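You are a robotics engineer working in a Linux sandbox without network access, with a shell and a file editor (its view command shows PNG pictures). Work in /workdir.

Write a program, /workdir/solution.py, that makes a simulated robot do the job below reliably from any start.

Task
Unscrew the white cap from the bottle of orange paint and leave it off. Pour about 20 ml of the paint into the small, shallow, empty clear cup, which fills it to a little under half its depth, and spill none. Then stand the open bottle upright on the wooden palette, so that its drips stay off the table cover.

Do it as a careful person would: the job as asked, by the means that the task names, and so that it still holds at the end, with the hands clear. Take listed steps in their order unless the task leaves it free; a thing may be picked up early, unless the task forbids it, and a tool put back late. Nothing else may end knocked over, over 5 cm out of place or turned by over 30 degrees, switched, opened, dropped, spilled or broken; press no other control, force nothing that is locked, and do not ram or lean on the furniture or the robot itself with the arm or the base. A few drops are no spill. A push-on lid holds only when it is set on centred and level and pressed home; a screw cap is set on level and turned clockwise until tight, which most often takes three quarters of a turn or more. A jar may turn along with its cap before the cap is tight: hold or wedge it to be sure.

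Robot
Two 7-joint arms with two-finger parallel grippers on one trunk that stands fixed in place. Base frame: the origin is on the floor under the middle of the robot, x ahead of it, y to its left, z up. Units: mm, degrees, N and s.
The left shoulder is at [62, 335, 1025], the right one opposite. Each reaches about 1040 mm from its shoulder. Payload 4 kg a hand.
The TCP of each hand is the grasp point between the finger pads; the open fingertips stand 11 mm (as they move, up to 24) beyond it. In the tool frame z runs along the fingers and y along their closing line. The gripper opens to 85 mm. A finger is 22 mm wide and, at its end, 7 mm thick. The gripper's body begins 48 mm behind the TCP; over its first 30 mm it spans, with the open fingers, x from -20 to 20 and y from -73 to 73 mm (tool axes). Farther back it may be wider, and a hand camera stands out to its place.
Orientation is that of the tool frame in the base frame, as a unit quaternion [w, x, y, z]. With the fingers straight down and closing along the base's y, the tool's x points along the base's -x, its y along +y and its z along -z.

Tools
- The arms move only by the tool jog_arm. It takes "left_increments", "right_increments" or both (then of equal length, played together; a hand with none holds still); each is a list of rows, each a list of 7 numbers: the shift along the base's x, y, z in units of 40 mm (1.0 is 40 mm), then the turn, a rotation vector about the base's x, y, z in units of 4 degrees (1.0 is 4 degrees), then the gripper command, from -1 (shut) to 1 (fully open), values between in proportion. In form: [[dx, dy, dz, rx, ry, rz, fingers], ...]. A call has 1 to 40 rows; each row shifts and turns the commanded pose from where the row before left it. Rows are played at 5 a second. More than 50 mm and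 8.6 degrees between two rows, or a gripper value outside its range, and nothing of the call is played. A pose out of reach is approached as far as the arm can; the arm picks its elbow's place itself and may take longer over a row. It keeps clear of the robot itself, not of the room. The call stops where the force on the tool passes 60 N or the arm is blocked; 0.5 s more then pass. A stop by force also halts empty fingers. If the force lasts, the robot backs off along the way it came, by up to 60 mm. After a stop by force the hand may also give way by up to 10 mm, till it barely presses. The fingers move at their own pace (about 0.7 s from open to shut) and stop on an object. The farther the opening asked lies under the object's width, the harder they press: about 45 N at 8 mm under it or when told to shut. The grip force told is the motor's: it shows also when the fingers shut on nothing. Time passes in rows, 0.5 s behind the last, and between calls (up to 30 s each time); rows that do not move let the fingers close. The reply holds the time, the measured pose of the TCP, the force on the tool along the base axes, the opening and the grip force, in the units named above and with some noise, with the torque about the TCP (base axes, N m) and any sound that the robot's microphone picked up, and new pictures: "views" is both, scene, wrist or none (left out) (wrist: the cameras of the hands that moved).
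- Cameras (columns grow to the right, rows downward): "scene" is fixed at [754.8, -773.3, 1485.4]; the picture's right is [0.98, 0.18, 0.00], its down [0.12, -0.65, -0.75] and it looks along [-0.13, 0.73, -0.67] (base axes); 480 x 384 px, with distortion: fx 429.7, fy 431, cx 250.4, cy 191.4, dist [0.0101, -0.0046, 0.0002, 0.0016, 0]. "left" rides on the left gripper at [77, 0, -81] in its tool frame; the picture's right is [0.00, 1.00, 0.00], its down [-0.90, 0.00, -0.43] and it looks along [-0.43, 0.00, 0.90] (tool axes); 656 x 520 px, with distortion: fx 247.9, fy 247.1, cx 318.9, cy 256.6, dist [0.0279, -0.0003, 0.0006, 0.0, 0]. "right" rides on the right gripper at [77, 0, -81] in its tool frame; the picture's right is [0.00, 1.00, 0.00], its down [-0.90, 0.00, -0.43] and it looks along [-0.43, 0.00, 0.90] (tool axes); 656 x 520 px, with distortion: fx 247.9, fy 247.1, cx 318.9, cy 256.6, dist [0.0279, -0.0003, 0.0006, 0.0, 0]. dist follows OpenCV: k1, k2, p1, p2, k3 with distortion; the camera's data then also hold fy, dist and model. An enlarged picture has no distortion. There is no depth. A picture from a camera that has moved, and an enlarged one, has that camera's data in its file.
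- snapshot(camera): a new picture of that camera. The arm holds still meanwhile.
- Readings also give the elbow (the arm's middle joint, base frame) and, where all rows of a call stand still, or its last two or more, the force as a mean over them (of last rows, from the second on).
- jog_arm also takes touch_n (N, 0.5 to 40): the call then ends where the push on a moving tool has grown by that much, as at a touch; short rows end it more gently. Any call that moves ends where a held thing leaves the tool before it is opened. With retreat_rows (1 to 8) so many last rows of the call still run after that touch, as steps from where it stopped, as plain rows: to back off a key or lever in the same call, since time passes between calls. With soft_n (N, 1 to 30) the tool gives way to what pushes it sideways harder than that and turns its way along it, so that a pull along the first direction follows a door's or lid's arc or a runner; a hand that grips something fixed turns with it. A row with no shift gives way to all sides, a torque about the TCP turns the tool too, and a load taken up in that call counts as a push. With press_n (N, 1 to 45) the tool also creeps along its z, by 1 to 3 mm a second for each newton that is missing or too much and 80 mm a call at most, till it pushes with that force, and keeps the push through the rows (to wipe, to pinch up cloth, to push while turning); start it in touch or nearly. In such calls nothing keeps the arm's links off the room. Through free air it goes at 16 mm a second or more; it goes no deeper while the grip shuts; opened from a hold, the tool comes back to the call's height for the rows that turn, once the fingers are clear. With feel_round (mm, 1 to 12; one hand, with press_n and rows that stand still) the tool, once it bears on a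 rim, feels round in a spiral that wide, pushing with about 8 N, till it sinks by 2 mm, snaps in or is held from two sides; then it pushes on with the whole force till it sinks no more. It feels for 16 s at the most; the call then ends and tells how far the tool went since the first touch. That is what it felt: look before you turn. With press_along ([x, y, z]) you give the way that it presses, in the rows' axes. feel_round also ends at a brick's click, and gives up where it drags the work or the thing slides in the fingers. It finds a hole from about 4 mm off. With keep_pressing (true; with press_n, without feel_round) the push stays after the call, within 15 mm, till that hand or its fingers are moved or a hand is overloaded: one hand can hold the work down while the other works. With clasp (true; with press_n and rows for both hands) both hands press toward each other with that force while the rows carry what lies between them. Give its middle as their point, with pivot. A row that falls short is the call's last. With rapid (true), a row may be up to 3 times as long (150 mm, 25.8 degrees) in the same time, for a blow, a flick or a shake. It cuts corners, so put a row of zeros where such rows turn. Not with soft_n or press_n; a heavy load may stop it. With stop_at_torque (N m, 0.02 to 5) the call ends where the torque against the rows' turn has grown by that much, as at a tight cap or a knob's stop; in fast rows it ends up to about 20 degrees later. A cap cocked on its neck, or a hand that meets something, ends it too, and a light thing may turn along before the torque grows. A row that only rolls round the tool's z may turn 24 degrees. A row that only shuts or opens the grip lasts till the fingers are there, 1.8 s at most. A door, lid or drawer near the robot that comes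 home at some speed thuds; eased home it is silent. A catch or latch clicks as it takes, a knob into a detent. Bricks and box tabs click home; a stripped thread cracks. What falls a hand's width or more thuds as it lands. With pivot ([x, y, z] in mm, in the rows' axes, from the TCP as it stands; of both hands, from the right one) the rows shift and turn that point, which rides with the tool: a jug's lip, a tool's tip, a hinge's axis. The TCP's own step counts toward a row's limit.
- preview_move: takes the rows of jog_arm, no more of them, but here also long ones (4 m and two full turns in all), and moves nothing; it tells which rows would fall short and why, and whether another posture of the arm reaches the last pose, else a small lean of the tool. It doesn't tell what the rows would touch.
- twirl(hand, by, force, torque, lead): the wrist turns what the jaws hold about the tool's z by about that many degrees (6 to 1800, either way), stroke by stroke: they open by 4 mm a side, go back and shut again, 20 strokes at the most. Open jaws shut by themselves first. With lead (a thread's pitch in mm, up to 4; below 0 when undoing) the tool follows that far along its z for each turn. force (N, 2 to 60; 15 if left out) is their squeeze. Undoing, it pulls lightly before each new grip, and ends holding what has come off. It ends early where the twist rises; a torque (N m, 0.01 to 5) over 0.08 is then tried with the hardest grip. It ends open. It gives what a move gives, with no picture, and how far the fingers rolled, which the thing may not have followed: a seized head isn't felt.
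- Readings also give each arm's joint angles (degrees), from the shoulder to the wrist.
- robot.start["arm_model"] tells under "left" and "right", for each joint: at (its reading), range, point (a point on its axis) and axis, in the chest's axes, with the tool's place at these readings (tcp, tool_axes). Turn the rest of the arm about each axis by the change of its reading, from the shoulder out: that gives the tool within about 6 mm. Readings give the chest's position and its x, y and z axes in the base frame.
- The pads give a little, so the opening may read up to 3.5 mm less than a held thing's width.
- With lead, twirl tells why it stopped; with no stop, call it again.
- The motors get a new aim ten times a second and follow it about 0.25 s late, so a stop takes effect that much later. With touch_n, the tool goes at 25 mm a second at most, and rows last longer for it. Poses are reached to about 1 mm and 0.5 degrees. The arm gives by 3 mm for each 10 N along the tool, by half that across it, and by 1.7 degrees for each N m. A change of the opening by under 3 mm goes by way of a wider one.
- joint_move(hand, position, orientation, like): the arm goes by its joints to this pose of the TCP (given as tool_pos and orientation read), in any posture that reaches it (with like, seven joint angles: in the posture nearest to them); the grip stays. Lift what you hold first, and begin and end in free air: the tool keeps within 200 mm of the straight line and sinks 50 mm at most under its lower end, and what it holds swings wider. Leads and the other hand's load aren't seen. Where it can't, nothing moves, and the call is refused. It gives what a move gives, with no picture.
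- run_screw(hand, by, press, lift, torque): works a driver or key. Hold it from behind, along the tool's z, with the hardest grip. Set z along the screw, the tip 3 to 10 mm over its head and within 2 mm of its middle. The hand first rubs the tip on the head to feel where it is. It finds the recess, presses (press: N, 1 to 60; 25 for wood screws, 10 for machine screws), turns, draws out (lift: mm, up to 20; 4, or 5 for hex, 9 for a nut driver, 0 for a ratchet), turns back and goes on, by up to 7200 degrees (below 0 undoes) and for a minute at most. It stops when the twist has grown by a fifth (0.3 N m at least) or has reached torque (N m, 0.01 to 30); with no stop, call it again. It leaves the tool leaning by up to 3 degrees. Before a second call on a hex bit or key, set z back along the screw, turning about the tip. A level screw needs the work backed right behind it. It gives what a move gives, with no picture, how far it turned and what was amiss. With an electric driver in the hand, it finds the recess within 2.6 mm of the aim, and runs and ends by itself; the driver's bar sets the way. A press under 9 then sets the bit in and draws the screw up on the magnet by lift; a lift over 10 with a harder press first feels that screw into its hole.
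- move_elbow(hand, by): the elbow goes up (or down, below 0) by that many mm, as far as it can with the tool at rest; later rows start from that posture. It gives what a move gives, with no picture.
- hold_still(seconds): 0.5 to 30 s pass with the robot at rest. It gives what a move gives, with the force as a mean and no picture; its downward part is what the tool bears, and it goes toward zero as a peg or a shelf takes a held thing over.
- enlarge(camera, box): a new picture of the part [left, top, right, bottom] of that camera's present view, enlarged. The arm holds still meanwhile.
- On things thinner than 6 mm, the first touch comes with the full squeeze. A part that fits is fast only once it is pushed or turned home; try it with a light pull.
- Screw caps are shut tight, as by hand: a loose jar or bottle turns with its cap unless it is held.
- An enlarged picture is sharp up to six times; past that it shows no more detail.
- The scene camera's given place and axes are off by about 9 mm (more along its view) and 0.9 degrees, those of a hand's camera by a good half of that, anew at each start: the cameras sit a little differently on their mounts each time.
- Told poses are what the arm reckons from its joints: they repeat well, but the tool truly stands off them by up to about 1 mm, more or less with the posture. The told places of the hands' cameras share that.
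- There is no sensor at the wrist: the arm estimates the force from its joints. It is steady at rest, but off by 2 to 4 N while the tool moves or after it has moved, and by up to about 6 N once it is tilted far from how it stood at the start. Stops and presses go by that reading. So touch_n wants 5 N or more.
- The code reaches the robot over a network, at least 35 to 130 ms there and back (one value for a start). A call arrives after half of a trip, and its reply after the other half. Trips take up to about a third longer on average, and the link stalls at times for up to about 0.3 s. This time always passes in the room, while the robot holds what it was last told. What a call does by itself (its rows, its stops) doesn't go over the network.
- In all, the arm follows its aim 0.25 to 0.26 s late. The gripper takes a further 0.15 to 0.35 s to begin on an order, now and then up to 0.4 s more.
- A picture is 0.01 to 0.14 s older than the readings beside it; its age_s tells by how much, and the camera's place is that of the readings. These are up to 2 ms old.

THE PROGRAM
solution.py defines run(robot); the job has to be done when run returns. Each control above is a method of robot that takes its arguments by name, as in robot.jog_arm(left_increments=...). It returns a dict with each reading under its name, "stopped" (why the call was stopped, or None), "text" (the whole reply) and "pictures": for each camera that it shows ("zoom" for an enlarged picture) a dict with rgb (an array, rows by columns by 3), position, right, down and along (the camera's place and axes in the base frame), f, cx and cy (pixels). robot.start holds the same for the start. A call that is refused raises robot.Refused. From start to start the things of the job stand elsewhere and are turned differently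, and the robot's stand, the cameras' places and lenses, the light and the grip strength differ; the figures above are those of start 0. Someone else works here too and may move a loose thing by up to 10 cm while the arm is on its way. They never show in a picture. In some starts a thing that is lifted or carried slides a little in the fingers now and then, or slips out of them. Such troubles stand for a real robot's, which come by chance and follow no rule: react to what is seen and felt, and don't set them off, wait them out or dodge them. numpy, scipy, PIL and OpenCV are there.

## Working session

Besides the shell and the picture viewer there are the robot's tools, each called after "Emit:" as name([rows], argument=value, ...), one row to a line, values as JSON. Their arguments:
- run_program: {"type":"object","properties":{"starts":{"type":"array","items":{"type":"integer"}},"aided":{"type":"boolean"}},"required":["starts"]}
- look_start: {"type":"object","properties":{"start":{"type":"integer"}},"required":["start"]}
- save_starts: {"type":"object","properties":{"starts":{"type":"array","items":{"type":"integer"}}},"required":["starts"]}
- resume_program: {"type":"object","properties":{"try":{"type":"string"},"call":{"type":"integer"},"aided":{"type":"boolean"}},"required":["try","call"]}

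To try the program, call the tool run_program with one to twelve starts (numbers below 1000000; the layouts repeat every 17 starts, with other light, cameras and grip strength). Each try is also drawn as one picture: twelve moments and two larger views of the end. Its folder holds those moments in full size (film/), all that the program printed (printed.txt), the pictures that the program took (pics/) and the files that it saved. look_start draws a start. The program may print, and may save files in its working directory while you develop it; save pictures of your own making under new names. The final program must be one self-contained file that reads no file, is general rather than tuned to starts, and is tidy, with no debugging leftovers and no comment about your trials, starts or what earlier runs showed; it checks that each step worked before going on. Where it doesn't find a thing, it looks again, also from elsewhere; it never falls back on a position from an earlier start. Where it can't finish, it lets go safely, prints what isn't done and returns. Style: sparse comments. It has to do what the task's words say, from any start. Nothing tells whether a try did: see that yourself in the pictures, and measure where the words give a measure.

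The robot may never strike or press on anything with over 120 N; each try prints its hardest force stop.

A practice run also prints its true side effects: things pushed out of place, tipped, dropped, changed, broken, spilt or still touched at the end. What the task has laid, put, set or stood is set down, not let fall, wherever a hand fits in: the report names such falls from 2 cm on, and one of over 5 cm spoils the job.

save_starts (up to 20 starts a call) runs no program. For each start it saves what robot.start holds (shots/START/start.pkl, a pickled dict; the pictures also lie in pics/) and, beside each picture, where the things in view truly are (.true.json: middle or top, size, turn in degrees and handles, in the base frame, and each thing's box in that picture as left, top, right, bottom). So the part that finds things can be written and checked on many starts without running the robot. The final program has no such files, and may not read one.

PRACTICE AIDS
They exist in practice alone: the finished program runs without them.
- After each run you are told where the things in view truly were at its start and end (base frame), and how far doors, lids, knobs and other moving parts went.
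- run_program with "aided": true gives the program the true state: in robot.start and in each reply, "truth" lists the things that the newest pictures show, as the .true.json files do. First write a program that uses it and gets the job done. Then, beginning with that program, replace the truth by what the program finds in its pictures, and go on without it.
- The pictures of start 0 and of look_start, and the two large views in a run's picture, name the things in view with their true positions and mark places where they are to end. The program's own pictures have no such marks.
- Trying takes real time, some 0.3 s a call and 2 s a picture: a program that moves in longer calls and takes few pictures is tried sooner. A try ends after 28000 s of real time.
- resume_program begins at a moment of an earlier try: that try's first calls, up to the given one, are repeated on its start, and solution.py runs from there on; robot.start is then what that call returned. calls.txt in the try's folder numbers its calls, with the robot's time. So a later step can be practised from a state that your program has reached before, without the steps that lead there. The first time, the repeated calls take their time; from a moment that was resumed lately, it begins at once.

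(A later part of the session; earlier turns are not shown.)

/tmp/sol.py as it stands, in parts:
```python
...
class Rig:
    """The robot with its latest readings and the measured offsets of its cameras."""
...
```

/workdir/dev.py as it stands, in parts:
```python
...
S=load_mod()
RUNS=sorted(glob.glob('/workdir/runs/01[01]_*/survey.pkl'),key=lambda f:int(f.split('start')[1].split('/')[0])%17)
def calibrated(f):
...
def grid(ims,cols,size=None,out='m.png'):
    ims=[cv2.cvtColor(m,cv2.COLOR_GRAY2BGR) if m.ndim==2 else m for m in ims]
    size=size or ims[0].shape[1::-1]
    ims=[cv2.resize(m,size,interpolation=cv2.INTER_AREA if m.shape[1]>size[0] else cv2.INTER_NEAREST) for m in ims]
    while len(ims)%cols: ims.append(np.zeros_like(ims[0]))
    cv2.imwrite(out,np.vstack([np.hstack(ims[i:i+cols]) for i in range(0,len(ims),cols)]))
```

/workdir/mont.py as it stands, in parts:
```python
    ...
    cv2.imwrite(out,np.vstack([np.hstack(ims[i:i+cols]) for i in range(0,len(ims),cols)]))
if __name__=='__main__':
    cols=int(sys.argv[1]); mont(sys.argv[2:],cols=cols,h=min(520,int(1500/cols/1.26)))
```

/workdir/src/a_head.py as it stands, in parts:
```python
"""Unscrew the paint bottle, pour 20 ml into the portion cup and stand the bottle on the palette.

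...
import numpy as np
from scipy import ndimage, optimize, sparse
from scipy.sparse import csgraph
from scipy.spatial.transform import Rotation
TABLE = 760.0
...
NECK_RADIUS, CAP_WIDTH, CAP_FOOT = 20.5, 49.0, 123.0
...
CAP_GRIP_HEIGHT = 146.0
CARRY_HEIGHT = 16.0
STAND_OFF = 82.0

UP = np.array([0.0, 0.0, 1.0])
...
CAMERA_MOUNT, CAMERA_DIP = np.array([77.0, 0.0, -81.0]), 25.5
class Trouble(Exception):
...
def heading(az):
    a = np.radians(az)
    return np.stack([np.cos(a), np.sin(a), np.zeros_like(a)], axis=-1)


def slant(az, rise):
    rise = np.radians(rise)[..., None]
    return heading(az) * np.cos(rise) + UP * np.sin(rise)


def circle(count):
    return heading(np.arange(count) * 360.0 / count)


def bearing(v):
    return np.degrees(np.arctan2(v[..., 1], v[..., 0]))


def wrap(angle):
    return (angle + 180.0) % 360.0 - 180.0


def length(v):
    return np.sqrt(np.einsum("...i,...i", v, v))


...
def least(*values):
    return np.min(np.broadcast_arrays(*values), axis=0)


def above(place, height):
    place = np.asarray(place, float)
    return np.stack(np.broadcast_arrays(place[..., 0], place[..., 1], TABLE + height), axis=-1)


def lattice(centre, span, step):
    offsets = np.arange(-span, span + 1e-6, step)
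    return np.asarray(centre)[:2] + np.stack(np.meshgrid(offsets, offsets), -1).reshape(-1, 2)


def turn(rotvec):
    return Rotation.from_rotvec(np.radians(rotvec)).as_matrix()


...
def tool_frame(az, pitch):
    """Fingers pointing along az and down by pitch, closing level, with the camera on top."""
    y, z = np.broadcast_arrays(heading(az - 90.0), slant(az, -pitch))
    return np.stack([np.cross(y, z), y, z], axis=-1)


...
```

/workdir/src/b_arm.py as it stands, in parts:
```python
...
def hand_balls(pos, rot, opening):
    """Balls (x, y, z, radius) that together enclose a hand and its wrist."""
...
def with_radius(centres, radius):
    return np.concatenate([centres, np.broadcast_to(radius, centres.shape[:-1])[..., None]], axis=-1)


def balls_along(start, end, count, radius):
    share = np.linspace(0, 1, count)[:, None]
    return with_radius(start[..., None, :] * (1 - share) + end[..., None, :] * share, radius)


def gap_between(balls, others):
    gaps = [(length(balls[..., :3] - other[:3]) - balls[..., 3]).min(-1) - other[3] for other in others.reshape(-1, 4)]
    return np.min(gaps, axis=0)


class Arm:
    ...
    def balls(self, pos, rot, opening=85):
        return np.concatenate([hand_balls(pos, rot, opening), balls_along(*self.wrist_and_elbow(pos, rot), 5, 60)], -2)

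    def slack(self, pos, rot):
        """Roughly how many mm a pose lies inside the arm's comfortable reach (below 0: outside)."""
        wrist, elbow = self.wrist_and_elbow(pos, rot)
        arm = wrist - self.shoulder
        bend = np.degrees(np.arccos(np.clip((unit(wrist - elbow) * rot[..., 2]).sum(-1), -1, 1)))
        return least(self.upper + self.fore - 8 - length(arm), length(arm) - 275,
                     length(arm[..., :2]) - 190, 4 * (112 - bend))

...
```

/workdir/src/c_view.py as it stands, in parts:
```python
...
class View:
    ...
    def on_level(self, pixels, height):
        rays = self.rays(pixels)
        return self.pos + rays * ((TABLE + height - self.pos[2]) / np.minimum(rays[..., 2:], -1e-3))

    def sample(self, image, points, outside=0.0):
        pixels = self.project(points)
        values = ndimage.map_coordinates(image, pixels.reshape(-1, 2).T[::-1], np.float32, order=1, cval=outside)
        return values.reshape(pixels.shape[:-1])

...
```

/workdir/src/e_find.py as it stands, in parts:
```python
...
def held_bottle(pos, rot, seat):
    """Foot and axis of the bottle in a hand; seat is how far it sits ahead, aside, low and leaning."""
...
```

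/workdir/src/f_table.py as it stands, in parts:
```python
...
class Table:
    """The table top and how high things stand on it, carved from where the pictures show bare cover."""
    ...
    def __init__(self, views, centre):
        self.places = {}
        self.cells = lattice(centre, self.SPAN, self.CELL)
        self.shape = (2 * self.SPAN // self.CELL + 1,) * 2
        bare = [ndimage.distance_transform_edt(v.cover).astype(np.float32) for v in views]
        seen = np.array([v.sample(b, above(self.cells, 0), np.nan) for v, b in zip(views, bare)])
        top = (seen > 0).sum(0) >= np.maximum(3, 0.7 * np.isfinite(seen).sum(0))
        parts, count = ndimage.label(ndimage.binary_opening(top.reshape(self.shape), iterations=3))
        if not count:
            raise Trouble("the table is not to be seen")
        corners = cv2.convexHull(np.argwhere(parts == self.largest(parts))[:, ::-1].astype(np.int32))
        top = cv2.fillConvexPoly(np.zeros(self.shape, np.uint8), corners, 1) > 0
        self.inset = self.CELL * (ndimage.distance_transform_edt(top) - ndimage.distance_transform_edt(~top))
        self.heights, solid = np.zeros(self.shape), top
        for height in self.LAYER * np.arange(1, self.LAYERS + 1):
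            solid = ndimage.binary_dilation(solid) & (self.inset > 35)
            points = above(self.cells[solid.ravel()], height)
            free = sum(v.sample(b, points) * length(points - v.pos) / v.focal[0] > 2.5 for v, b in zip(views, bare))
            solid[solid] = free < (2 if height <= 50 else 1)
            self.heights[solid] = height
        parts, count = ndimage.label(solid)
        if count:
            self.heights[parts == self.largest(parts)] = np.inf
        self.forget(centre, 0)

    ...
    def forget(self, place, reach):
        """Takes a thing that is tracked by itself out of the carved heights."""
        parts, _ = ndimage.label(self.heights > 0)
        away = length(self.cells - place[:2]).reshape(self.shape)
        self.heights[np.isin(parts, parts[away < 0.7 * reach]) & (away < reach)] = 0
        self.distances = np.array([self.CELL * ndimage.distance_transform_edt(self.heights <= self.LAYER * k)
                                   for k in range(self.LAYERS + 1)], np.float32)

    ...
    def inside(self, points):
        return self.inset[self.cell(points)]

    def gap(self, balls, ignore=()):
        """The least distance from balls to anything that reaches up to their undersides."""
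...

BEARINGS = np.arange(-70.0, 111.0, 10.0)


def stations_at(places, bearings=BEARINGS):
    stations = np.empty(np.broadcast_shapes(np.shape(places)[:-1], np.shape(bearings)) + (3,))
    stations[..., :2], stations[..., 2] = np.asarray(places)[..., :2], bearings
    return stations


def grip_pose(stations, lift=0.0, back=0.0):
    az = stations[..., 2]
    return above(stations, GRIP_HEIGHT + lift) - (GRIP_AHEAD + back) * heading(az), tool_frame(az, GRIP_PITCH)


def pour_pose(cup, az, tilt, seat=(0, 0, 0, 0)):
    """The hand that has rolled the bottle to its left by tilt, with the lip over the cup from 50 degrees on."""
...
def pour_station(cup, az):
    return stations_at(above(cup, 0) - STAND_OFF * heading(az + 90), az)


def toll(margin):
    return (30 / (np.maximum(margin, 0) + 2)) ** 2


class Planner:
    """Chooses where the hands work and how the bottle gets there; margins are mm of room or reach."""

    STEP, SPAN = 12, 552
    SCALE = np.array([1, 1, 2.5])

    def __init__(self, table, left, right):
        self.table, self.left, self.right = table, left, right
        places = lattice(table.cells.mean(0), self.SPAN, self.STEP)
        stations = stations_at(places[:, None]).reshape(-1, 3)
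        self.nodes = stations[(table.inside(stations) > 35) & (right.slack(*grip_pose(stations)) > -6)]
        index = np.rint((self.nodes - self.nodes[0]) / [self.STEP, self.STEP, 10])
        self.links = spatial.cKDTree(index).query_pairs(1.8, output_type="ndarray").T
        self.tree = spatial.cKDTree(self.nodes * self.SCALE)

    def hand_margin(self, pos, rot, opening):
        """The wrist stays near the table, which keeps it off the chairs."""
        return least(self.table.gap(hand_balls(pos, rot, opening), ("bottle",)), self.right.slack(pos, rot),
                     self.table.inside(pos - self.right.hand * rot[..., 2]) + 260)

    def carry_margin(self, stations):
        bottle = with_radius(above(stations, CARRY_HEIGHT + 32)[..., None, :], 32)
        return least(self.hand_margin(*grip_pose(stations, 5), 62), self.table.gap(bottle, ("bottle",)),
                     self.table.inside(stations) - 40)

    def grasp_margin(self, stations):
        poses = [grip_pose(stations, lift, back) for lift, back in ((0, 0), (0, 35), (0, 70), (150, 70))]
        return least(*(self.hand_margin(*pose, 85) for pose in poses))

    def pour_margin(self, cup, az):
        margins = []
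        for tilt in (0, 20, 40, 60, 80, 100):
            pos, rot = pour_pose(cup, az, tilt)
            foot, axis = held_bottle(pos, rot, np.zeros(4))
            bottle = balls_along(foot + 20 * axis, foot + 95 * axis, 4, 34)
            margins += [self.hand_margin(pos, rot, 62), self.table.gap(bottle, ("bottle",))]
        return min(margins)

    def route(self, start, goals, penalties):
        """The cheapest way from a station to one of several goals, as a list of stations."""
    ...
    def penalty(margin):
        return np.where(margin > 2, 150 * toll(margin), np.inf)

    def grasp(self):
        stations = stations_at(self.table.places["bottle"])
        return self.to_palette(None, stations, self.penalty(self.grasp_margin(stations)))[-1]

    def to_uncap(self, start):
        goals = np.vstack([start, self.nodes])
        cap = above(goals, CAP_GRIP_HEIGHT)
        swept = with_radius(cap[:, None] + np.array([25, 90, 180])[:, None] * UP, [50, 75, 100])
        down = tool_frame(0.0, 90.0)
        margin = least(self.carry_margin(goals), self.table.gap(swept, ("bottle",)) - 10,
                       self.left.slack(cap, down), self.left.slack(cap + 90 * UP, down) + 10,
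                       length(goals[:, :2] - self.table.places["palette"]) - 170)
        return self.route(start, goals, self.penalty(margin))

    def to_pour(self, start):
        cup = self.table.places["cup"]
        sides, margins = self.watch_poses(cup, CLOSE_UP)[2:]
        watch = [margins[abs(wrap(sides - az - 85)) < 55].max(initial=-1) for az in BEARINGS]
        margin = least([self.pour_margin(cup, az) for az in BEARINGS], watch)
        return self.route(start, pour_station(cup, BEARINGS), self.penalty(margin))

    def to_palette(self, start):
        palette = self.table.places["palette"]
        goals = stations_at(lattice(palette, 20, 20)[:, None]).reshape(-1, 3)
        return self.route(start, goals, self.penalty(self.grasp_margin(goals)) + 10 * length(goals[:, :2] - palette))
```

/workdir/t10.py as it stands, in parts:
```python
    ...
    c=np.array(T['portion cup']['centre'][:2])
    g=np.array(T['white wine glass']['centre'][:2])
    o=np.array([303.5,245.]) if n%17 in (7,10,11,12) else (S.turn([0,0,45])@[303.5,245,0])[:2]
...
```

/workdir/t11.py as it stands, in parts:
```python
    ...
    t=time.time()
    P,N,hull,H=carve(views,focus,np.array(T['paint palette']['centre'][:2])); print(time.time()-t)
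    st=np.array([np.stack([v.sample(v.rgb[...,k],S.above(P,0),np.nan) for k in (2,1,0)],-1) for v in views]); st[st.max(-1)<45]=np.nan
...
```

```bash
cd /workdir && python3 - <<'E'
s=open('src/f_table.py').read()
a=s.index("    def grasp(self):")
s=s[:a]+'''    def grasp(self):
        goals = stations_at(self.table.places["bottle"])
        roomiest = self.nodes[np.argmax(self.carry_margin(self.nodes))]
        return self.route(roomiest, goals, self.penalty(self.grasp_margin(goals)))[-1]

    def to_uncap(self, start):
        goals = np.vstack([start, self.nodes])
        cap, down = above(goals, CAP_GRIP_HEIGHT), tool_frame(0.0, 90.0)
        swept = with_radius(cap[:, None] + np.outer([25, 90, 180], UP), [50, 75, 100])
        margin = least(self.carry_margin(goals), self.table.gap(swept, ("bottle",)) - 10,
                       self.left.slack(cap, down), self.left.slack(above(goals, FLY_HEIGHT), down) + 10,
                       length(goals[:, :2] - self.table.places["palette"]) - 170)
        return self.route(start, goals, self.penalty(margin))

    def to_pour(self, start):
        cup = self.table.places["cup"]
        _, _, sides, margins = self.lookouts(cup, CLOSE)
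        watch = [margins[sees_pour(sides, az)].max(initial=-1) for az in BEARINGS]
        margin = least([self.pour_margin(cup, az) for az in BEARINGS], watch)
        return self.route(start, pour_station(cup, BEARINGS), self.penalty(margin))

    def to_palette(self, start):
        palette = self.table.places["palette"]
        goals = stations_at(lattice(palette, 20, 20)[:, None]).reshape(-1, 3)
        return self.route(start, goals, self.penalty(self.grasp_margin(goals)) + 10 * length(goals[:, :2] - palette))

    def swept_by(self, route, lift=CARRY_HEIGHT):
        """Balls that the right arm and the bottle pass through along a route."""
        stations = np.array([route[0], *legs(route, 40)])
        bottle = with_radius(above(stations, lift + 32), 32)
        return np.vstack([self.right.balls(*grip_pose(stations, lift)).reshape(-1, 4), bottle])

    def cap_rest(self, start, routes):
        """A bare spot for the cap, near by but out of the way of what is still to come."""
        places = lattice(start, 420, 12)
        rot = tool_frame(bearing(above(places, 0) - self.left.shoulder), 90.0)
        pos = above(places, CAP_GRIP_HEIGHT - CAP_FOOT)
        hand, cap = hand_balls(pos, rot, 70), with_radius(above(places, 25)[:, None], 25)
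        margin = least(self.table.gap(hand), self.table.gap(cap), self.table.inside(places) - 50,
                       self.left.slack(pos, rot), self.left.slack(above(places, FLY_HEIGHT), rot),
                       gap_between(hand, self.swept_by([start], 0)) - 20,
                       length(places - self.table.places["palette"]) - 180,
                       length(places - self.table.places["cup"]) - 100)
        way = least(1000, *(gap_between(cap, self.swept_by(route)) for route in routes))
        costs = self.penalty(margin) + 20 * toll(way) + 0.2 * length(places - start[:2])
        if not np.isfinite(costs.min()):
            raise Trouble("there is no bare spot for the cap")
        return pos[np.argmin(costs)], rot[np.argmin(costs)]

    def lookouts(self, place, distances, right=None):
        """Poses from which the left camera sees a place, with the side that they see it from and their margins."""
        target = above(place, 15)
        sides = bearing(self.left.shoulder - target) + np.arange(-100, 101, 10)
        side, distance, rise, droop = np.array(list(itertools.product(sides, distances, (40, 47, 54), (-20, -8, 4)))).T
        rot = tool_frame(side + 180, rise + droop)
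        camera = target + distance[:, None] * slant(side, rise)
        pos = camera - rot @ CAMERA_MOUNT
        arm, sight = self.left.balls(pos, rot), balls_along(target + 80 * slant(side, rise), camera, 8, 20)
        margin = least(self.left.slack(pos, rot), self.table.gap(arm) - 40, self.table.gap(sight, ("bottle",)) + 10,
                       (arm[..., 2] - arm[..., 3]).min(-1) - TABLE - 185, 780 - length(pos[:, :2]))
        if right is not None:
            margin = least(margin, gap_between(arm, right) - 30)
        liking = 60 - (distance - distances[0]) / 12 - abs(droop + 8) / 3 - abs(side - sides.mean()) / 8
        return pos, rot, side, least(margin, liking)
'''
s=s.replace('''def toll(margin):''','''def sees_pour(side, az):
    return abs(wrap(side - az - 85)) < 55


def legs(route, longest):
    for a, b in zip(route, route[1:]):
        count = int(np.ceil(length((b - a) * STATION_SCALE) / longest))
        yield from np.linspace(a, b, count + 1)[1:]


def toll(margin):''')
s=s.replace("    SCALE = np.array([1, 1, 2.5])\n","").replace("self.SCALE","STATION_SCALE")
s=s.replace("BEARINGS = np.arange(-70.0, 111.0, 10.0)\n","BEARINGS = np.arange(-70.0, 111.0, 10.0)\nSTATION_SCALE = np.array([1, 1, 2.5])\nCLOSE, WIDE = (410, 460, 520), (520, 600, 700)\n")
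open('src/f_table.py','w').write(s)
s=open('src/a_head.py').read()
s=s.replace("optimize, sparse\n","optimize, sparse, spatial\n").replace("CARRY_HEIGHT = 16.0\n","CARRY_HEIGHT, FLY_HEIGHT = 16.0, 240.0\n")
open('src/a_head.py','w').write(s)
E
cat > t13.py <<'E'
from dev import *
class R: pass
def setup(f,shift=None):
    n,views,cams,T,d=calibrated(f)
    r=R(); r.start=d['start']; rig=S.Rig(r)
    focus=views[0].on_level(views[0].centre,40)[:2]
    tb=S.Table(views,focus)
    for k,name in (('bottle','paint bottle'),('cup','portion cup'),('glass','white wine glass'),('palette','paint palette')): tb.places[k]=np.array(T[name]['centre'][:2])
    tb.forget(tb.places['bottle'],62); tb.forget(tb.places['palette'],168)
    return n,views,T,rig,tb,S.Planner(tb,rig.left,rig.right)
if __name__=='__main__':
  ims=[]
  for f in RUNS[int(sys.argv[1]):int(sys.argv[2])]:
    t=time.time()
    n,views,T,rig,tb,pl=setup(f)
    N=tb.shape[0]
    m=np.full((N,N,3),60,'u1'); m[tb.inset>0]=200
    H=np.minimum(tb.heights,200); col=cv2.applyColorMap((H/200*255).astype('u1'),cv2.COLORMAP_JET); m[H>0]=col[H>0]
    m=cv2.resize(m,None,fx=2,fy=2,interpolation=cv2.INTER_NEAREST)
    px=lambda p:tuple(((np.asarray(p)[:2]-tb.cells[0])/2.5).round().astype(int))
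    for k,p in tb.places.items(): cv2.circle(m,px(p),int(tb.LOOSE.get(k,(105,))[0]/2.5),dict(bottle=(0,120,255),cup=(255,255,255),glass=(0,0,0),palette=(0,150,150))[k],2)
    try:
        g=pl.grasp(); r1=pl.to_uncap(g); r2=pl.to_pour(r1[-1]); r3=pl.to_palette(r2[-1])
        tb.places['bottle']=r1[-1][:2]
        cp,cr=pl.cap_rest(r1[-1],[r2,r3]); tb.places['cap']=cp[:2]
        pos,rot,side,mg=pl.lookouts(tb.places['cup'],S.CLOSE,pl.swept_by(r2)); mg=np.where(S.sees_pour(side,r2[-1][2]),mg,-99); i=mg.argmax()
        p2,_,_,mg2=pl.lookouts(tb.places['palette'],S.WIDE,pl.swept_by(r3)); j=mg2.argmax()
        mm=lambda r:pl.carry_margin(np.array([r[0],*S.legs(r,5)])).min()
        print(n,f'{time.time()-t:.1f}s nodes {len(pl.nodes)} grasp',g,f'{pl.grasp_margin(g):.0f} uncap',r1[-1],f'{mm(r1):.0f} pour',r2[-1][2],f'{pl.pour_margin(tb.places["cup"],r2[-1][2]):.0f}/{mm(r2):.0f} pal',r3[-1],f'{pl.grasp_margin(r3[-1]):.0f}/{mm(r3):.0f} cap',cp[:2],'watch',pos[i],f'{mg[i]:.0f}',p2[j],f'{mg2[j]:.0f}')
        for r,c in ((r1,(0,0,255)),(r2,(0,160,0)),(r3,(255,0,0))):
            for a,b in zip(r,r[1:]): cv2.line(m,px(a),px(b),c,2)
            for s in (r[0],r[-1]): cv2.line(m,px(s),px(s[:2]-310*S.heading(s[2])[:2]),c,1)
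        cv2.circle(m,px(cp),10,(255,0,255),-1); cv2.line(m,px(pos[i]),px(tb.places['cup']),(255,0,255),1)
    except S.Trouble as e: print(n,e)
    for q in ((62,335),(62,-335)): cv2.circle(m,px(q),8,(0,0,255),-1)
    m=m[::-1].copy(); cv2.putText(m,str(n),(5,20),0,0.7,(0,255,255),2); ims.append(m)
  grid(ims,5,(390,390))
E
python3 t13.py 0 17
```

```text
17 1.7s nodes 39141 grasp [880. -79.  10.] 45 uncap [587.7  11.1  10. ] 43 pour -20.0 7/18 pal [ 754. -315.  -20.] 95/18 cap [527.7 407.1] watch [ 642.9  312.5 1009.2] 42 [ 665.8  -23.3 1083.9] 55
1 1.5s nodes 34165 grasp [826.  27.  30.] 74 uncap [590.9  18.5  30. ] 21 pour -10.0 -3/18 pal [ 806. -255.  -10.] 98/18 cap [446.9 174.5] watch [ 658.3  372.7 1086.6] 20 [ 646.2    4.5 1083.9] 58
2 1.4s nodes 34005 grasp [689. -62.  60.] 90 uncap [589.8  13.   60. ] 63 pour 40.0 7/18 pal [ 806. -255.   10.] 90/18 cap [421.8 133. ] watch [ 396.8  348.6 1035.4] 52 [ 603.6  -27.1 1083.9] 59
3 1.4s nodes 34164 grasp [655. -54.  60.] 69 uncap [588.3  16.9  60. ] 57 pour 30.0 7/18 pal [ 774. -308.    0.] 62/18 cap [420.3 136.9] watch [ 399.   346.7 1035.4] 52 [ 630.9  -38.9 1083.9] 58
4 1.4s nodes 34168 grasp [588.  94.  20.] 41 uncap [590.6  60.9  20. ] 48 pour 20.0 7/18 pal [ 806. -255.   10.] 94/18 cap [566.6 444.9] watch [ 291.3  395.3 1035.4] 52 [ 602.9  -27.8 1083.9] 59
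5 1.4s nodes 32086 grasp [751.   0.  30.] 57 uncap [598.3  37.7  30. ] 51 pour -40.0 7/18 pal [ 841. -290.  -20.] 80/18 cap [586.3 409.7] watch [721.3 100.4 997.6] 33 [ 664.     0.5 1044.5] 58
6 1.6s nodes 38655 grasp [ 654. -121.  -50.] 15 uncap [560.  -40.4 -50. ] 15 pour 10.0 7/18 pal [ 771. -290.   60.] 55/16 cap [536.  379.6] watch [ 651.5  324.7 1038. ] 5 [ 624.8  -22.6 1083.9] 58
24 1.8s nodes 44336 grasp [ 480. -342.   50.] 80 uncap [ 430.1 -192.9   70. ] 38 pour -30.0 7/18 pal [ 460. -750.  -10.] 40/18 cap [ 550.1 -108.9] watch [ 598.2 -279.2 1035.4] 53 [ 229.9 -372.8 1052.4] 52
8 1.4s nodes 34146 grasp [835. -47.  10.] 71 uncap [574.9  -5.9  10. ] 41 pour -10.0 7/18 pal [ 756. -262.  -10.] 75/18 cap [442.9 174.1] watch [ 517.8  299.8 1083.9] 47 [ 606.4    3.5 1083.9] 58
9 1.4s nodes 32422 grasp [ 933. -105.  -10.] 43 uncap [540.2 -54.2 -10. ] 30 pour -30.0 7/18 pal [ 841. -290.  -30.] 93/18 cap [468.2 161.8] watch [ 593.3  299.  1083.9] 45 [ 664.4    0.7 1044.5] 58
10 2.1s nodes 51828 grasp [ 554. -512.   40.] 82 uncap [ 362.8 -212.7   80. ] 49 pour -40.0 7/18 pal [ 366. -702.   30.] 25/18 cap [482.8 -92.7] watch [ 471.7   32.8 1035.4] 52 [ 164.9 -427.7 1044.5] 58
11 1.8s nodes 47530 grasp [ 648. -546.   20.] 86 uncap [ 423.2 -201.1   70. ] 31 pour 20.0 7/18 pal [ 422. -689.   30.] 42/18 cap [ 543.2 -117.1] watch [ 443.1 -170.3 1035.4] 55 [ 309.7 -367.9 1044.5] 60
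12 1.8s nodes 47264 grasp [ 682. -449.   50.] 28 uncap [ 408.7 -192.1   70. ] 29 pour 20.0 7/18 pal [ 440. -700.   20.] 40/18 cap [528.7 -96.1] watch [ 384.5 -153.1 1035.4] 56 [ 323.3 -380.5 1044.5] 60
13 1.4s nodes 32077 grasp [757.   2.  50.] 82 uncap [555.3 -58.7  50. ] 43 pour 20.0 7/18 pal [ 818. -332.    0.] 83/18 cap [471.3 121.3] watch [ 460.6  272.4 1035.4] 52 [ 627.7  -93.9 1083.9] 59
14 1.5s nodes 40335 grasp [800. -54.  60.] 51 uncap [616.9  50.3  60. ] 50 pour 70.0 7/18 pal [ 600. -189.   80.] 44/18 cap [376.9 146.3] watch [ 383.7  281.7 1035.4] 52 [ 421.7   58.1 1083.9] 59
32 1.3s nodes 27773 grasp [718. 112.  80.] 45 uncap [623.6  77.1  80. ] 35 pour 0.0 7/18 pal [ 819. -276.    0.] 76/18 cap [503.6 197.1] watch [ 673.9  260.8 1035.4] 52 [ 661.2  -15.3 1083.9] 58
16 1.4s nodes 34226 grasp [691. -71.  40.] 68 uncap [581.  -30.1  40. ] 39 pour 30.0 7/18 pal [ 806. -255.   10.] 90/18 cap [449.  149.9] watch [ 406.   279.  1037.7] 49 [ 603.5  -27.3 1083.9] 59
```

View /workdir/m.png

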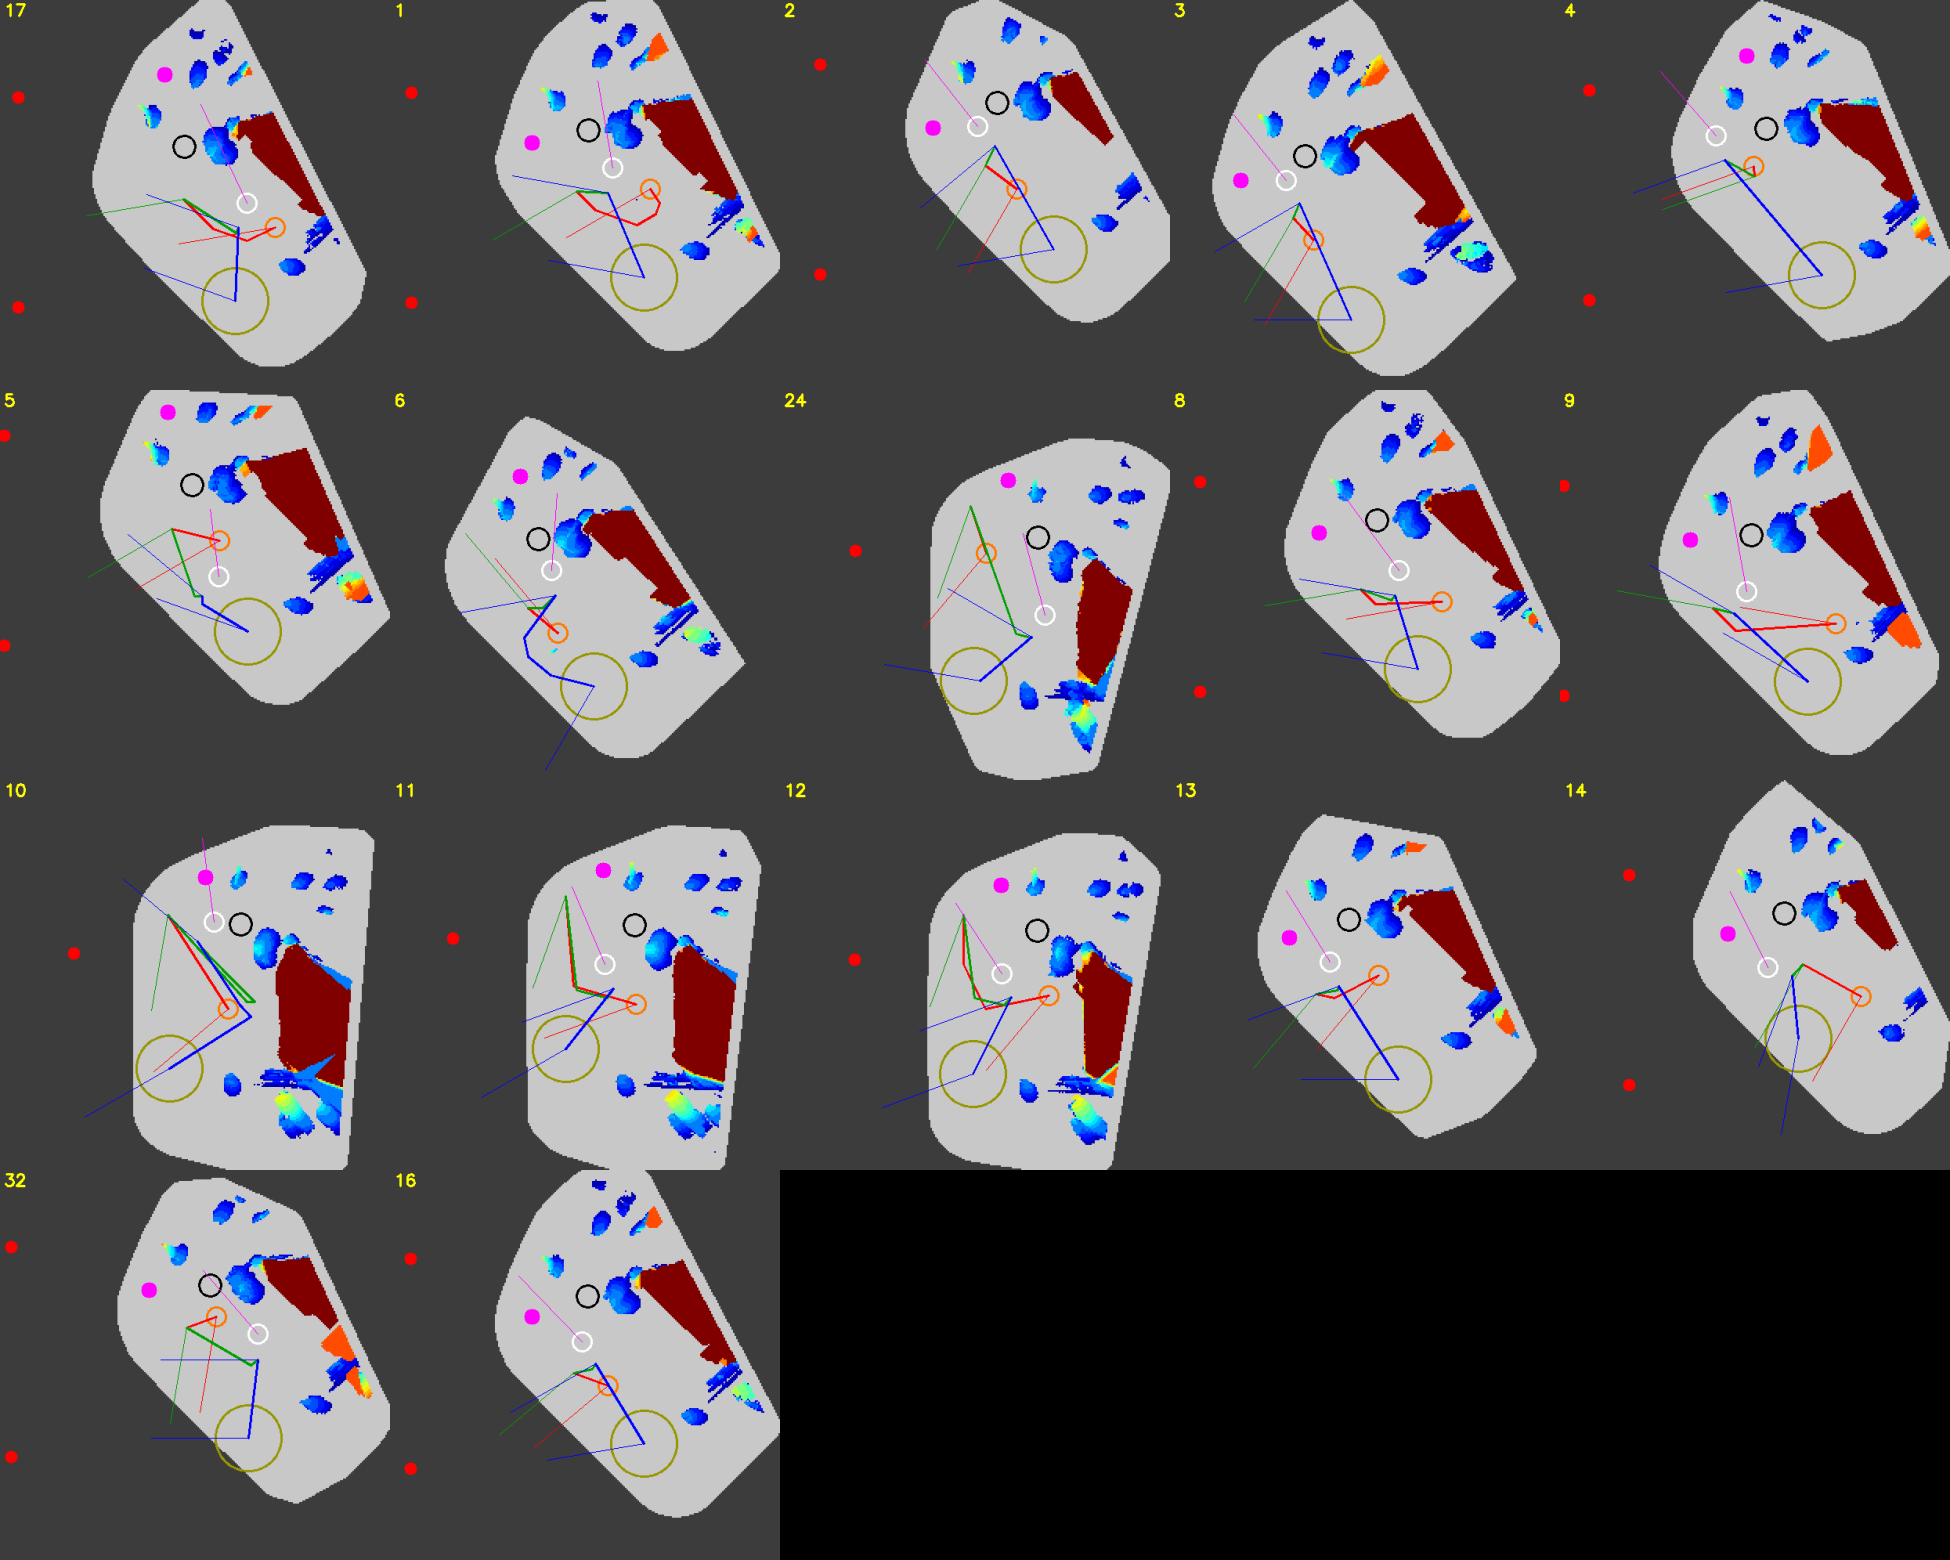

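```bash
cd /workdir && python3 - <<'E'
s=open('src/f_table.py').read()
s=s.replace('''            solid = ndimage.binary_dilation(solid) & (self.inset > 35)
            points = above(self.cells[solid.ravel()], height)
            free = sum(v.sample(b, points) * length(points - v.pos) / v.focal[0] > 2.5 for v, b in zip(views, bare))
            solid[solid] = free < (2 if height <= 50 else 1)
            self.heights[solid] = height
''','''            filled = self.inset > 35
            points = above(self.cells[filled.ravel()], height)
            free = sum(v.sample(b, points) * length(points - v.pos) / v.focal[0] > 2.5 for v, b in zip(views, bare))
            filled[filled] = free < (2 if height <= 50 else 1)
            solid = filled & ndimage.binary_dilation(solid)
            if height == 60:
                # The canvas on the easel has free room under it.
                solid |= ndimage.binary_opening(filled, iterations=7)
            self.heights[solid] = height
''')
s=s.replace('''        self.heights[np.isin(parts, parts[away < 0.7 * reach]) & (away < reach)] = 0
''','''        own = np.isin(parts, parts[away < 0.7 * reach]) & (away < reach)
        self.heights[own | ~np.isin(parts, parts[away > reach + 35])] = 0
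''')
s=s.replace('''    def hand_margin(self, pos, rot, opening):''','''    def hand_margin(self, pos, rot, opening, ignore=("bottle",)):''').replace('''hand_balls(pos, rot, opening), ("bottle",)), self.right''','''hand_balls(pos, rot, opening), ignore), self.right''')
s=s.replace('''        margins = []
        for tilt in (0, 20, 40, 60, 80, 100):
            pos, rot = pour_pose(cup, az, tilt)
            foot, axis = held_bottle(pos, rot, np.zeros(4))
            bottle = balls_along(foot + 20 * axis, foot + 95 * axis, 4, 34)
            margins += [self.hand_margin(pos, rot, 62), self.table.gap(bottle, ("bottle",))]
        return min(margins)
''','''        poses, ignore = [pour_pose(cup, az, tilt) for tilt in POUR_TILTS], ("bottle", "cup")
        return min(min(self.hand_margin(*pose, 62, ignore), self.table.gap(bottle_balls(*pose), ignore))
                   for pose in poses)
''')
s=s.replace('''def sees_pour(''','''def bottle_balls(pos, rot):
    foot, axis = held_bottle(pos, rot, np.zeros(4))
    return balls_along(foot + 20 * axis, foot + 105 * axis, 4, 34)


def sees_pour(''')
s=s.replace("CLOSE, WIDE =","POUR_TILTS = (0, 20, 40, 60, 80, 100)\nCLOSE, WIDE =")
a=s.index("    def swept_by("); b=s.index("    def cap_rest(")
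s=s[:a]+'''    def swept_by(self, route, pouring=False):
        """Balls that the right arm and the bottle pass through along a route."""
        poses = [grip_pose(station) for station in (route[0], *legs(route, 40))]
        if pouring:
            poses += [pour_pose(self.table.places["cup"], route[-1][2], tilt) for tilt in POUR_TILTS]
        return np.vstack([part for pose in poses for part in (self.right.balls(*pose), bottle_balls(*pose))])

'''+s[b:]
s=s.replace("def cap_rest(self, start, routes):","def cap_rest(self, start, to_come):").replace("self.swept_by([start], 0)","self.swept_by([start])")
s=s.replace('''        way = least(1000, *(gap_between(cap, self.swept_by(route)) for route in routes))
        costs = self.penalty(margin) + 20 * toll(way) + 0.2 * length(places - start[:2])
''','''        costs = self.penalty(margin) + 60 * toll(gap_between(cap, to_come)) + 0.6 * length(places - start[:2])
''')
open('src/f_table.py','w').write(s)
s=open('t13.py').read()
s=s.replace("pl.cap_rest(r1[-1],[r2,r3])","pl.cap_rest(r1[-1],np.vstack([pl.swept_by(r2,True),pl.swept_by(r3)]))").replace("S.CLOSE,pl.swept_by(r2))","S.CLOSE,pl.swept_by(r2,True))")
s=s.replace("    try:\n","""    Rr=S.turn([0,0,-45 if n%17 in (7,10,11,12) else 0])[:2,:2]; e=[tb.places['glass']+Rr@(np.array([305,-75])+k*203*np.array([.719,-.695])) for k in (-1,1)]
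    cv2.line(m,px(e[0]),px(e[1]),(0,255,255),2)
    try:
""")
open('t13.py','w').write(s)
E
python3 t13.py 0 17; cat > t14.py <<'E'
from dev import *
cup=np.array([600.,0]); ring=S.above(cup,29)+31.3*S.circle(90)
for th in range(0,111,10):
    pos,rot=S.pour_pose(cup,0.,th); B=S.hand_balls(pos,rot,62); foot,ax=S.held_bottle(pos,rot,np.zeros(4))
    d=S.length(B[:,None,:3]-ring).min(1)-B[:,3]
    lip=foot+138*ax+20.5*S.slant(90.,-th)
    print(th,pos-S.above(cup,0),'rim gap %.0f'%d.min(),B[d.argmin()]-[600,0,760,0],'hand low %.0f'%((B[:,2]-B[:,3]).min()-760),'foot low %.0f'%(foot[2]-31.5*np.sin(np.radians(th))-760),'lip',lip-S.above(cup,0))
E
python3 t14.py
```

```text
17 2.0s nodes 39141 grasp [880. -79.  10.] 45 uncap [587.7  11.1  10. ] 43 pour 0.0 78/18 pal [ 754. -315.  -20.] 95/18 cap [407.7 167.1] watch [ 599.9  187.1 1035.4] 53 [ 672.5  -45.5 1086.6] 52
1 1.8s nodes 34165 grasp [826.  27.  30.] 70 uncap [590.9  18.5  30. ] 38 pour 30.0 55/18 pal [ 806. -255.   10.] 87/18 cap [458.9 174.5] watch [ 417.1  148.1 1037.7] 51 [ 627.6   34.6 1044.5] 58
2 1.6s nodes 34005 grasp [689. -62.  60.] 90 uncap [589.8  13.   60. ] 63 pour 40.0 38/18 pal [ 806. -255.   10.] 90/18 cap [421.8 169. ] watch [ 396.8  348.6 1035.4] 52 [ 603.6  -27.1 1083.9] 59
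3 1.7s nodes 34164 grasp [655. -54.  60.] 69 uncap [588.3  16.9  60. ] 57 pour 30.0 44/18 pal [ 774. -308.    0.] 62/18 cap [432.3 172.9] watch [ 399.   346.7 1035.4] 52 [ 630.9  -38.9 1083.9] 58
4 1.7s nodes 34168 grasp [588.  94.  20.] 41 uncap [590.6  60.9  20. ] 48 pour 20.0 87/18 pal [ 806. -255.   10.] 94/18 cap [566.6 444.9] watch [ 291.3  395.3 1035.4] 52 [ 602.9  -27.8 1083.9] 59
5 1.7s nodes 32086 grasp [751.   0.  30.] 57 uncap [598.3  37.7  30. ] 51 pour -30.0 75/18 pal [ 841. -290.  -20.] 80/18 cap [478.3 169.7] watch [ 669.1  143.  1035.4] 51 [ 639.6  -61.2 1083.9] 59
6 1.8s nodes 38655 grasp [ 654. -121.   60.] 69 uncap [560.  -28.4  60. ] 66 pour 40.0 35/18 pal [ 771. -290.   20.] 55/18 cap [428.  127.6] watch [ 365.2   98.1 1035.4] 50 [ 607.9    8.5 1044.5] 58
24 2.1s nodes 44336 grasp [ 480. -342.   50.] 80 uncap [ 430.1 -192.9   70. ] 38 pour -10.0 49/18 pal [ 460. -750.  -10.] 40/18 cap [ 550.1 -108.9] watch [ 513.1 -318.1 1035.4] 56 [ 445.2 -409.9 1044.5] 58
8 1.7s nodes 34146 grasp [835. -47.  10.] 71 uncap [574.9  -5.9  10. ] 41 pour -10.0 38/18 pal [ 756. -262.  -10.] 75/18 cap [454.9 174.1] watch [ 517.8  299.8 1083.9] 47 [ 589.    34.3 1044.5] 58
9 1.7s nodes 32422 grasp [ 933. -105.  -10.] 43 uncap [540.2 -54.2 -10. ] 44 pour -30.0 41/18 pal [ 841. -290.  -30.] 93/18 cap [480.2 161.8] watch [ 593.3  299.  1083.9] 45 [ 664.4    0.7 1044.5] 58
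10 2.5s nodes 51828 grasp [ 554. -512.   40.] 82 uncap [ 362.8 -212.7   80. ] 49 pour -50.0 21/18 pal [ 366. -702.   30.] 25/18 cap [482.8 -92.7] watch [ 518.6   35.4 1035.4] 51 [ 164.9 -427.7 1044.5] 58
11 2.2s nodes 47530 grasp [ 648. -546.   20.] 62 uncap [ 423.2 -201.1   70. ] 31 pour 20.0 46/18 pal [ 422. -689.   30.] 42/18 cap [ 543.2 -117.1] watch [ 401.5 -192.2 1035.4] 56 [ 309.7 -367.9 1044.5] 60
12 2.1s nodes 47264 grasp [ 682. -449.   50.] 28 uncap [ 408.7 -192.1   70. ] 29 pour 40.0 70/18 pal [ 440. -700.   30.] 43/18 cap [528.7 -96.1] watch [ 384.5 -153.1 1035.4] 56 [ 323.3 -380.5 1044.5] 60
13 1.7s nodes 32077 grasp [757.   2.  50.] 82 uncap [555.3 -58.7  50. ] 43 pour 20.0 54/18 pal [ 818. -332.    0.] 83/18 cap [471.3 121.3] watch [ 460.6  272.4 1035.4] 52 [ 627.7  -93.9 1083.9] 58
14 1.7s nodes 40335 grasp [800. -54.  60.] 51 uncap [616.9  50.3  60. ] 50 pour 70.0 68/18 pal [ 600. -189.   80.] 44/18 cap [376.9 146.3] watch [ 383.7  281.7 1035.4] 52 [ 421.7   58.1 1083.9] 59
32 1.6s nodes 27773 grasp [718. 112.  80.] 45 uncap [623.6  77.1  80. ] 35 pour 0.0 71/18 pal [ 819. -276.    0.] 76/18 cap [503.6 209.1] watch [ 673.9  260.8 1035.4] 52 [ 661.2  -15.3 1083.9] 58
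16 1.7s nodes 34226 grasp [691. -71.  40.] 68 uncap [581.  -30.1  40. ] 39 pour 30.0 62/18 pal [ 806. -255.   10.] 90/18 cap [449.  149.9] watch [ 406.   279.  1037.7] 49 [ 603.5  -27.3 1083.9] 59
0 [ -4. -82.  90.] rim gap 50 [-38.8 -34.   93.7  18. ] hand low 46 foot low 16 lip [  0.  -61.5 154. ]
10 [ -4.  -72.5  90. ] rim gap 40 [-38.8 -24.6  85.3  18. ] hand low 46 foot low 12 lip [  0.  -41.2 149.5]
20 [ -4.  -66.9  90. ] rim gap 32 [-38.8 -20.5  77.   18. ] hand low 47 foot low 10 lip [  0.  -25.7 143.1]
30 [ -4.  -64.5  90. ] rim gap 24 [-38.8 -21.1  69.2  18. ] hand low 49 foot low 10 lip [  0.  -14.7 135.2]
40 [ -4.  -64.3  90. ] rim gap 18 [-38.8 -25.2  61.9  18. ] hand low 44 foot low 13 lip [  0.   -7.4 125.8]
50 [ -4.  -65.2  90. ] rim gap 15 [-38.8 -31.5  55.6  18. ] hand low 36 foot low 18 lip [  0.   -3.  115.4]
60 [ -4.  -68.7  88. ] rim gap 14 [-38.8 -41.5  48.3  18. ] hand low 28 foot low 24 lip [  0.   -3.  102.2]
70 [ -4.  -70.2  84. ] rim gap 16 [-38.8 -50.3  40.1  18. ] hand low 19 foot low 29 lip [ 0.  -3.  86.6]
80 [ -4.  -69.6  82. ] rim gap 21 [-38.8 -57.6  35.4  18. ] hand low 14 foot low 38 lip [ 0.  -3.  72.9]
90 [ -4. -67.  82.] rim gap 25 [-38.8 -63.3  34.   18. ] hand low 12 foot low 50 lip [ 0.  -3.  61.5]
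100 [ -4.  -62.5  82. ] rim gap 29 [-38.8 -67.2  34.1  18. ] hand low 11 foot low 64 lip [ 0.  -3.  50.7]
110 [ -4.  -56.1  82. ] rim gap 30 [-15.9 -67.6  46.8  12. ] hand low 8 foot low 78 lip [ 0.  -3.  40.8]
```

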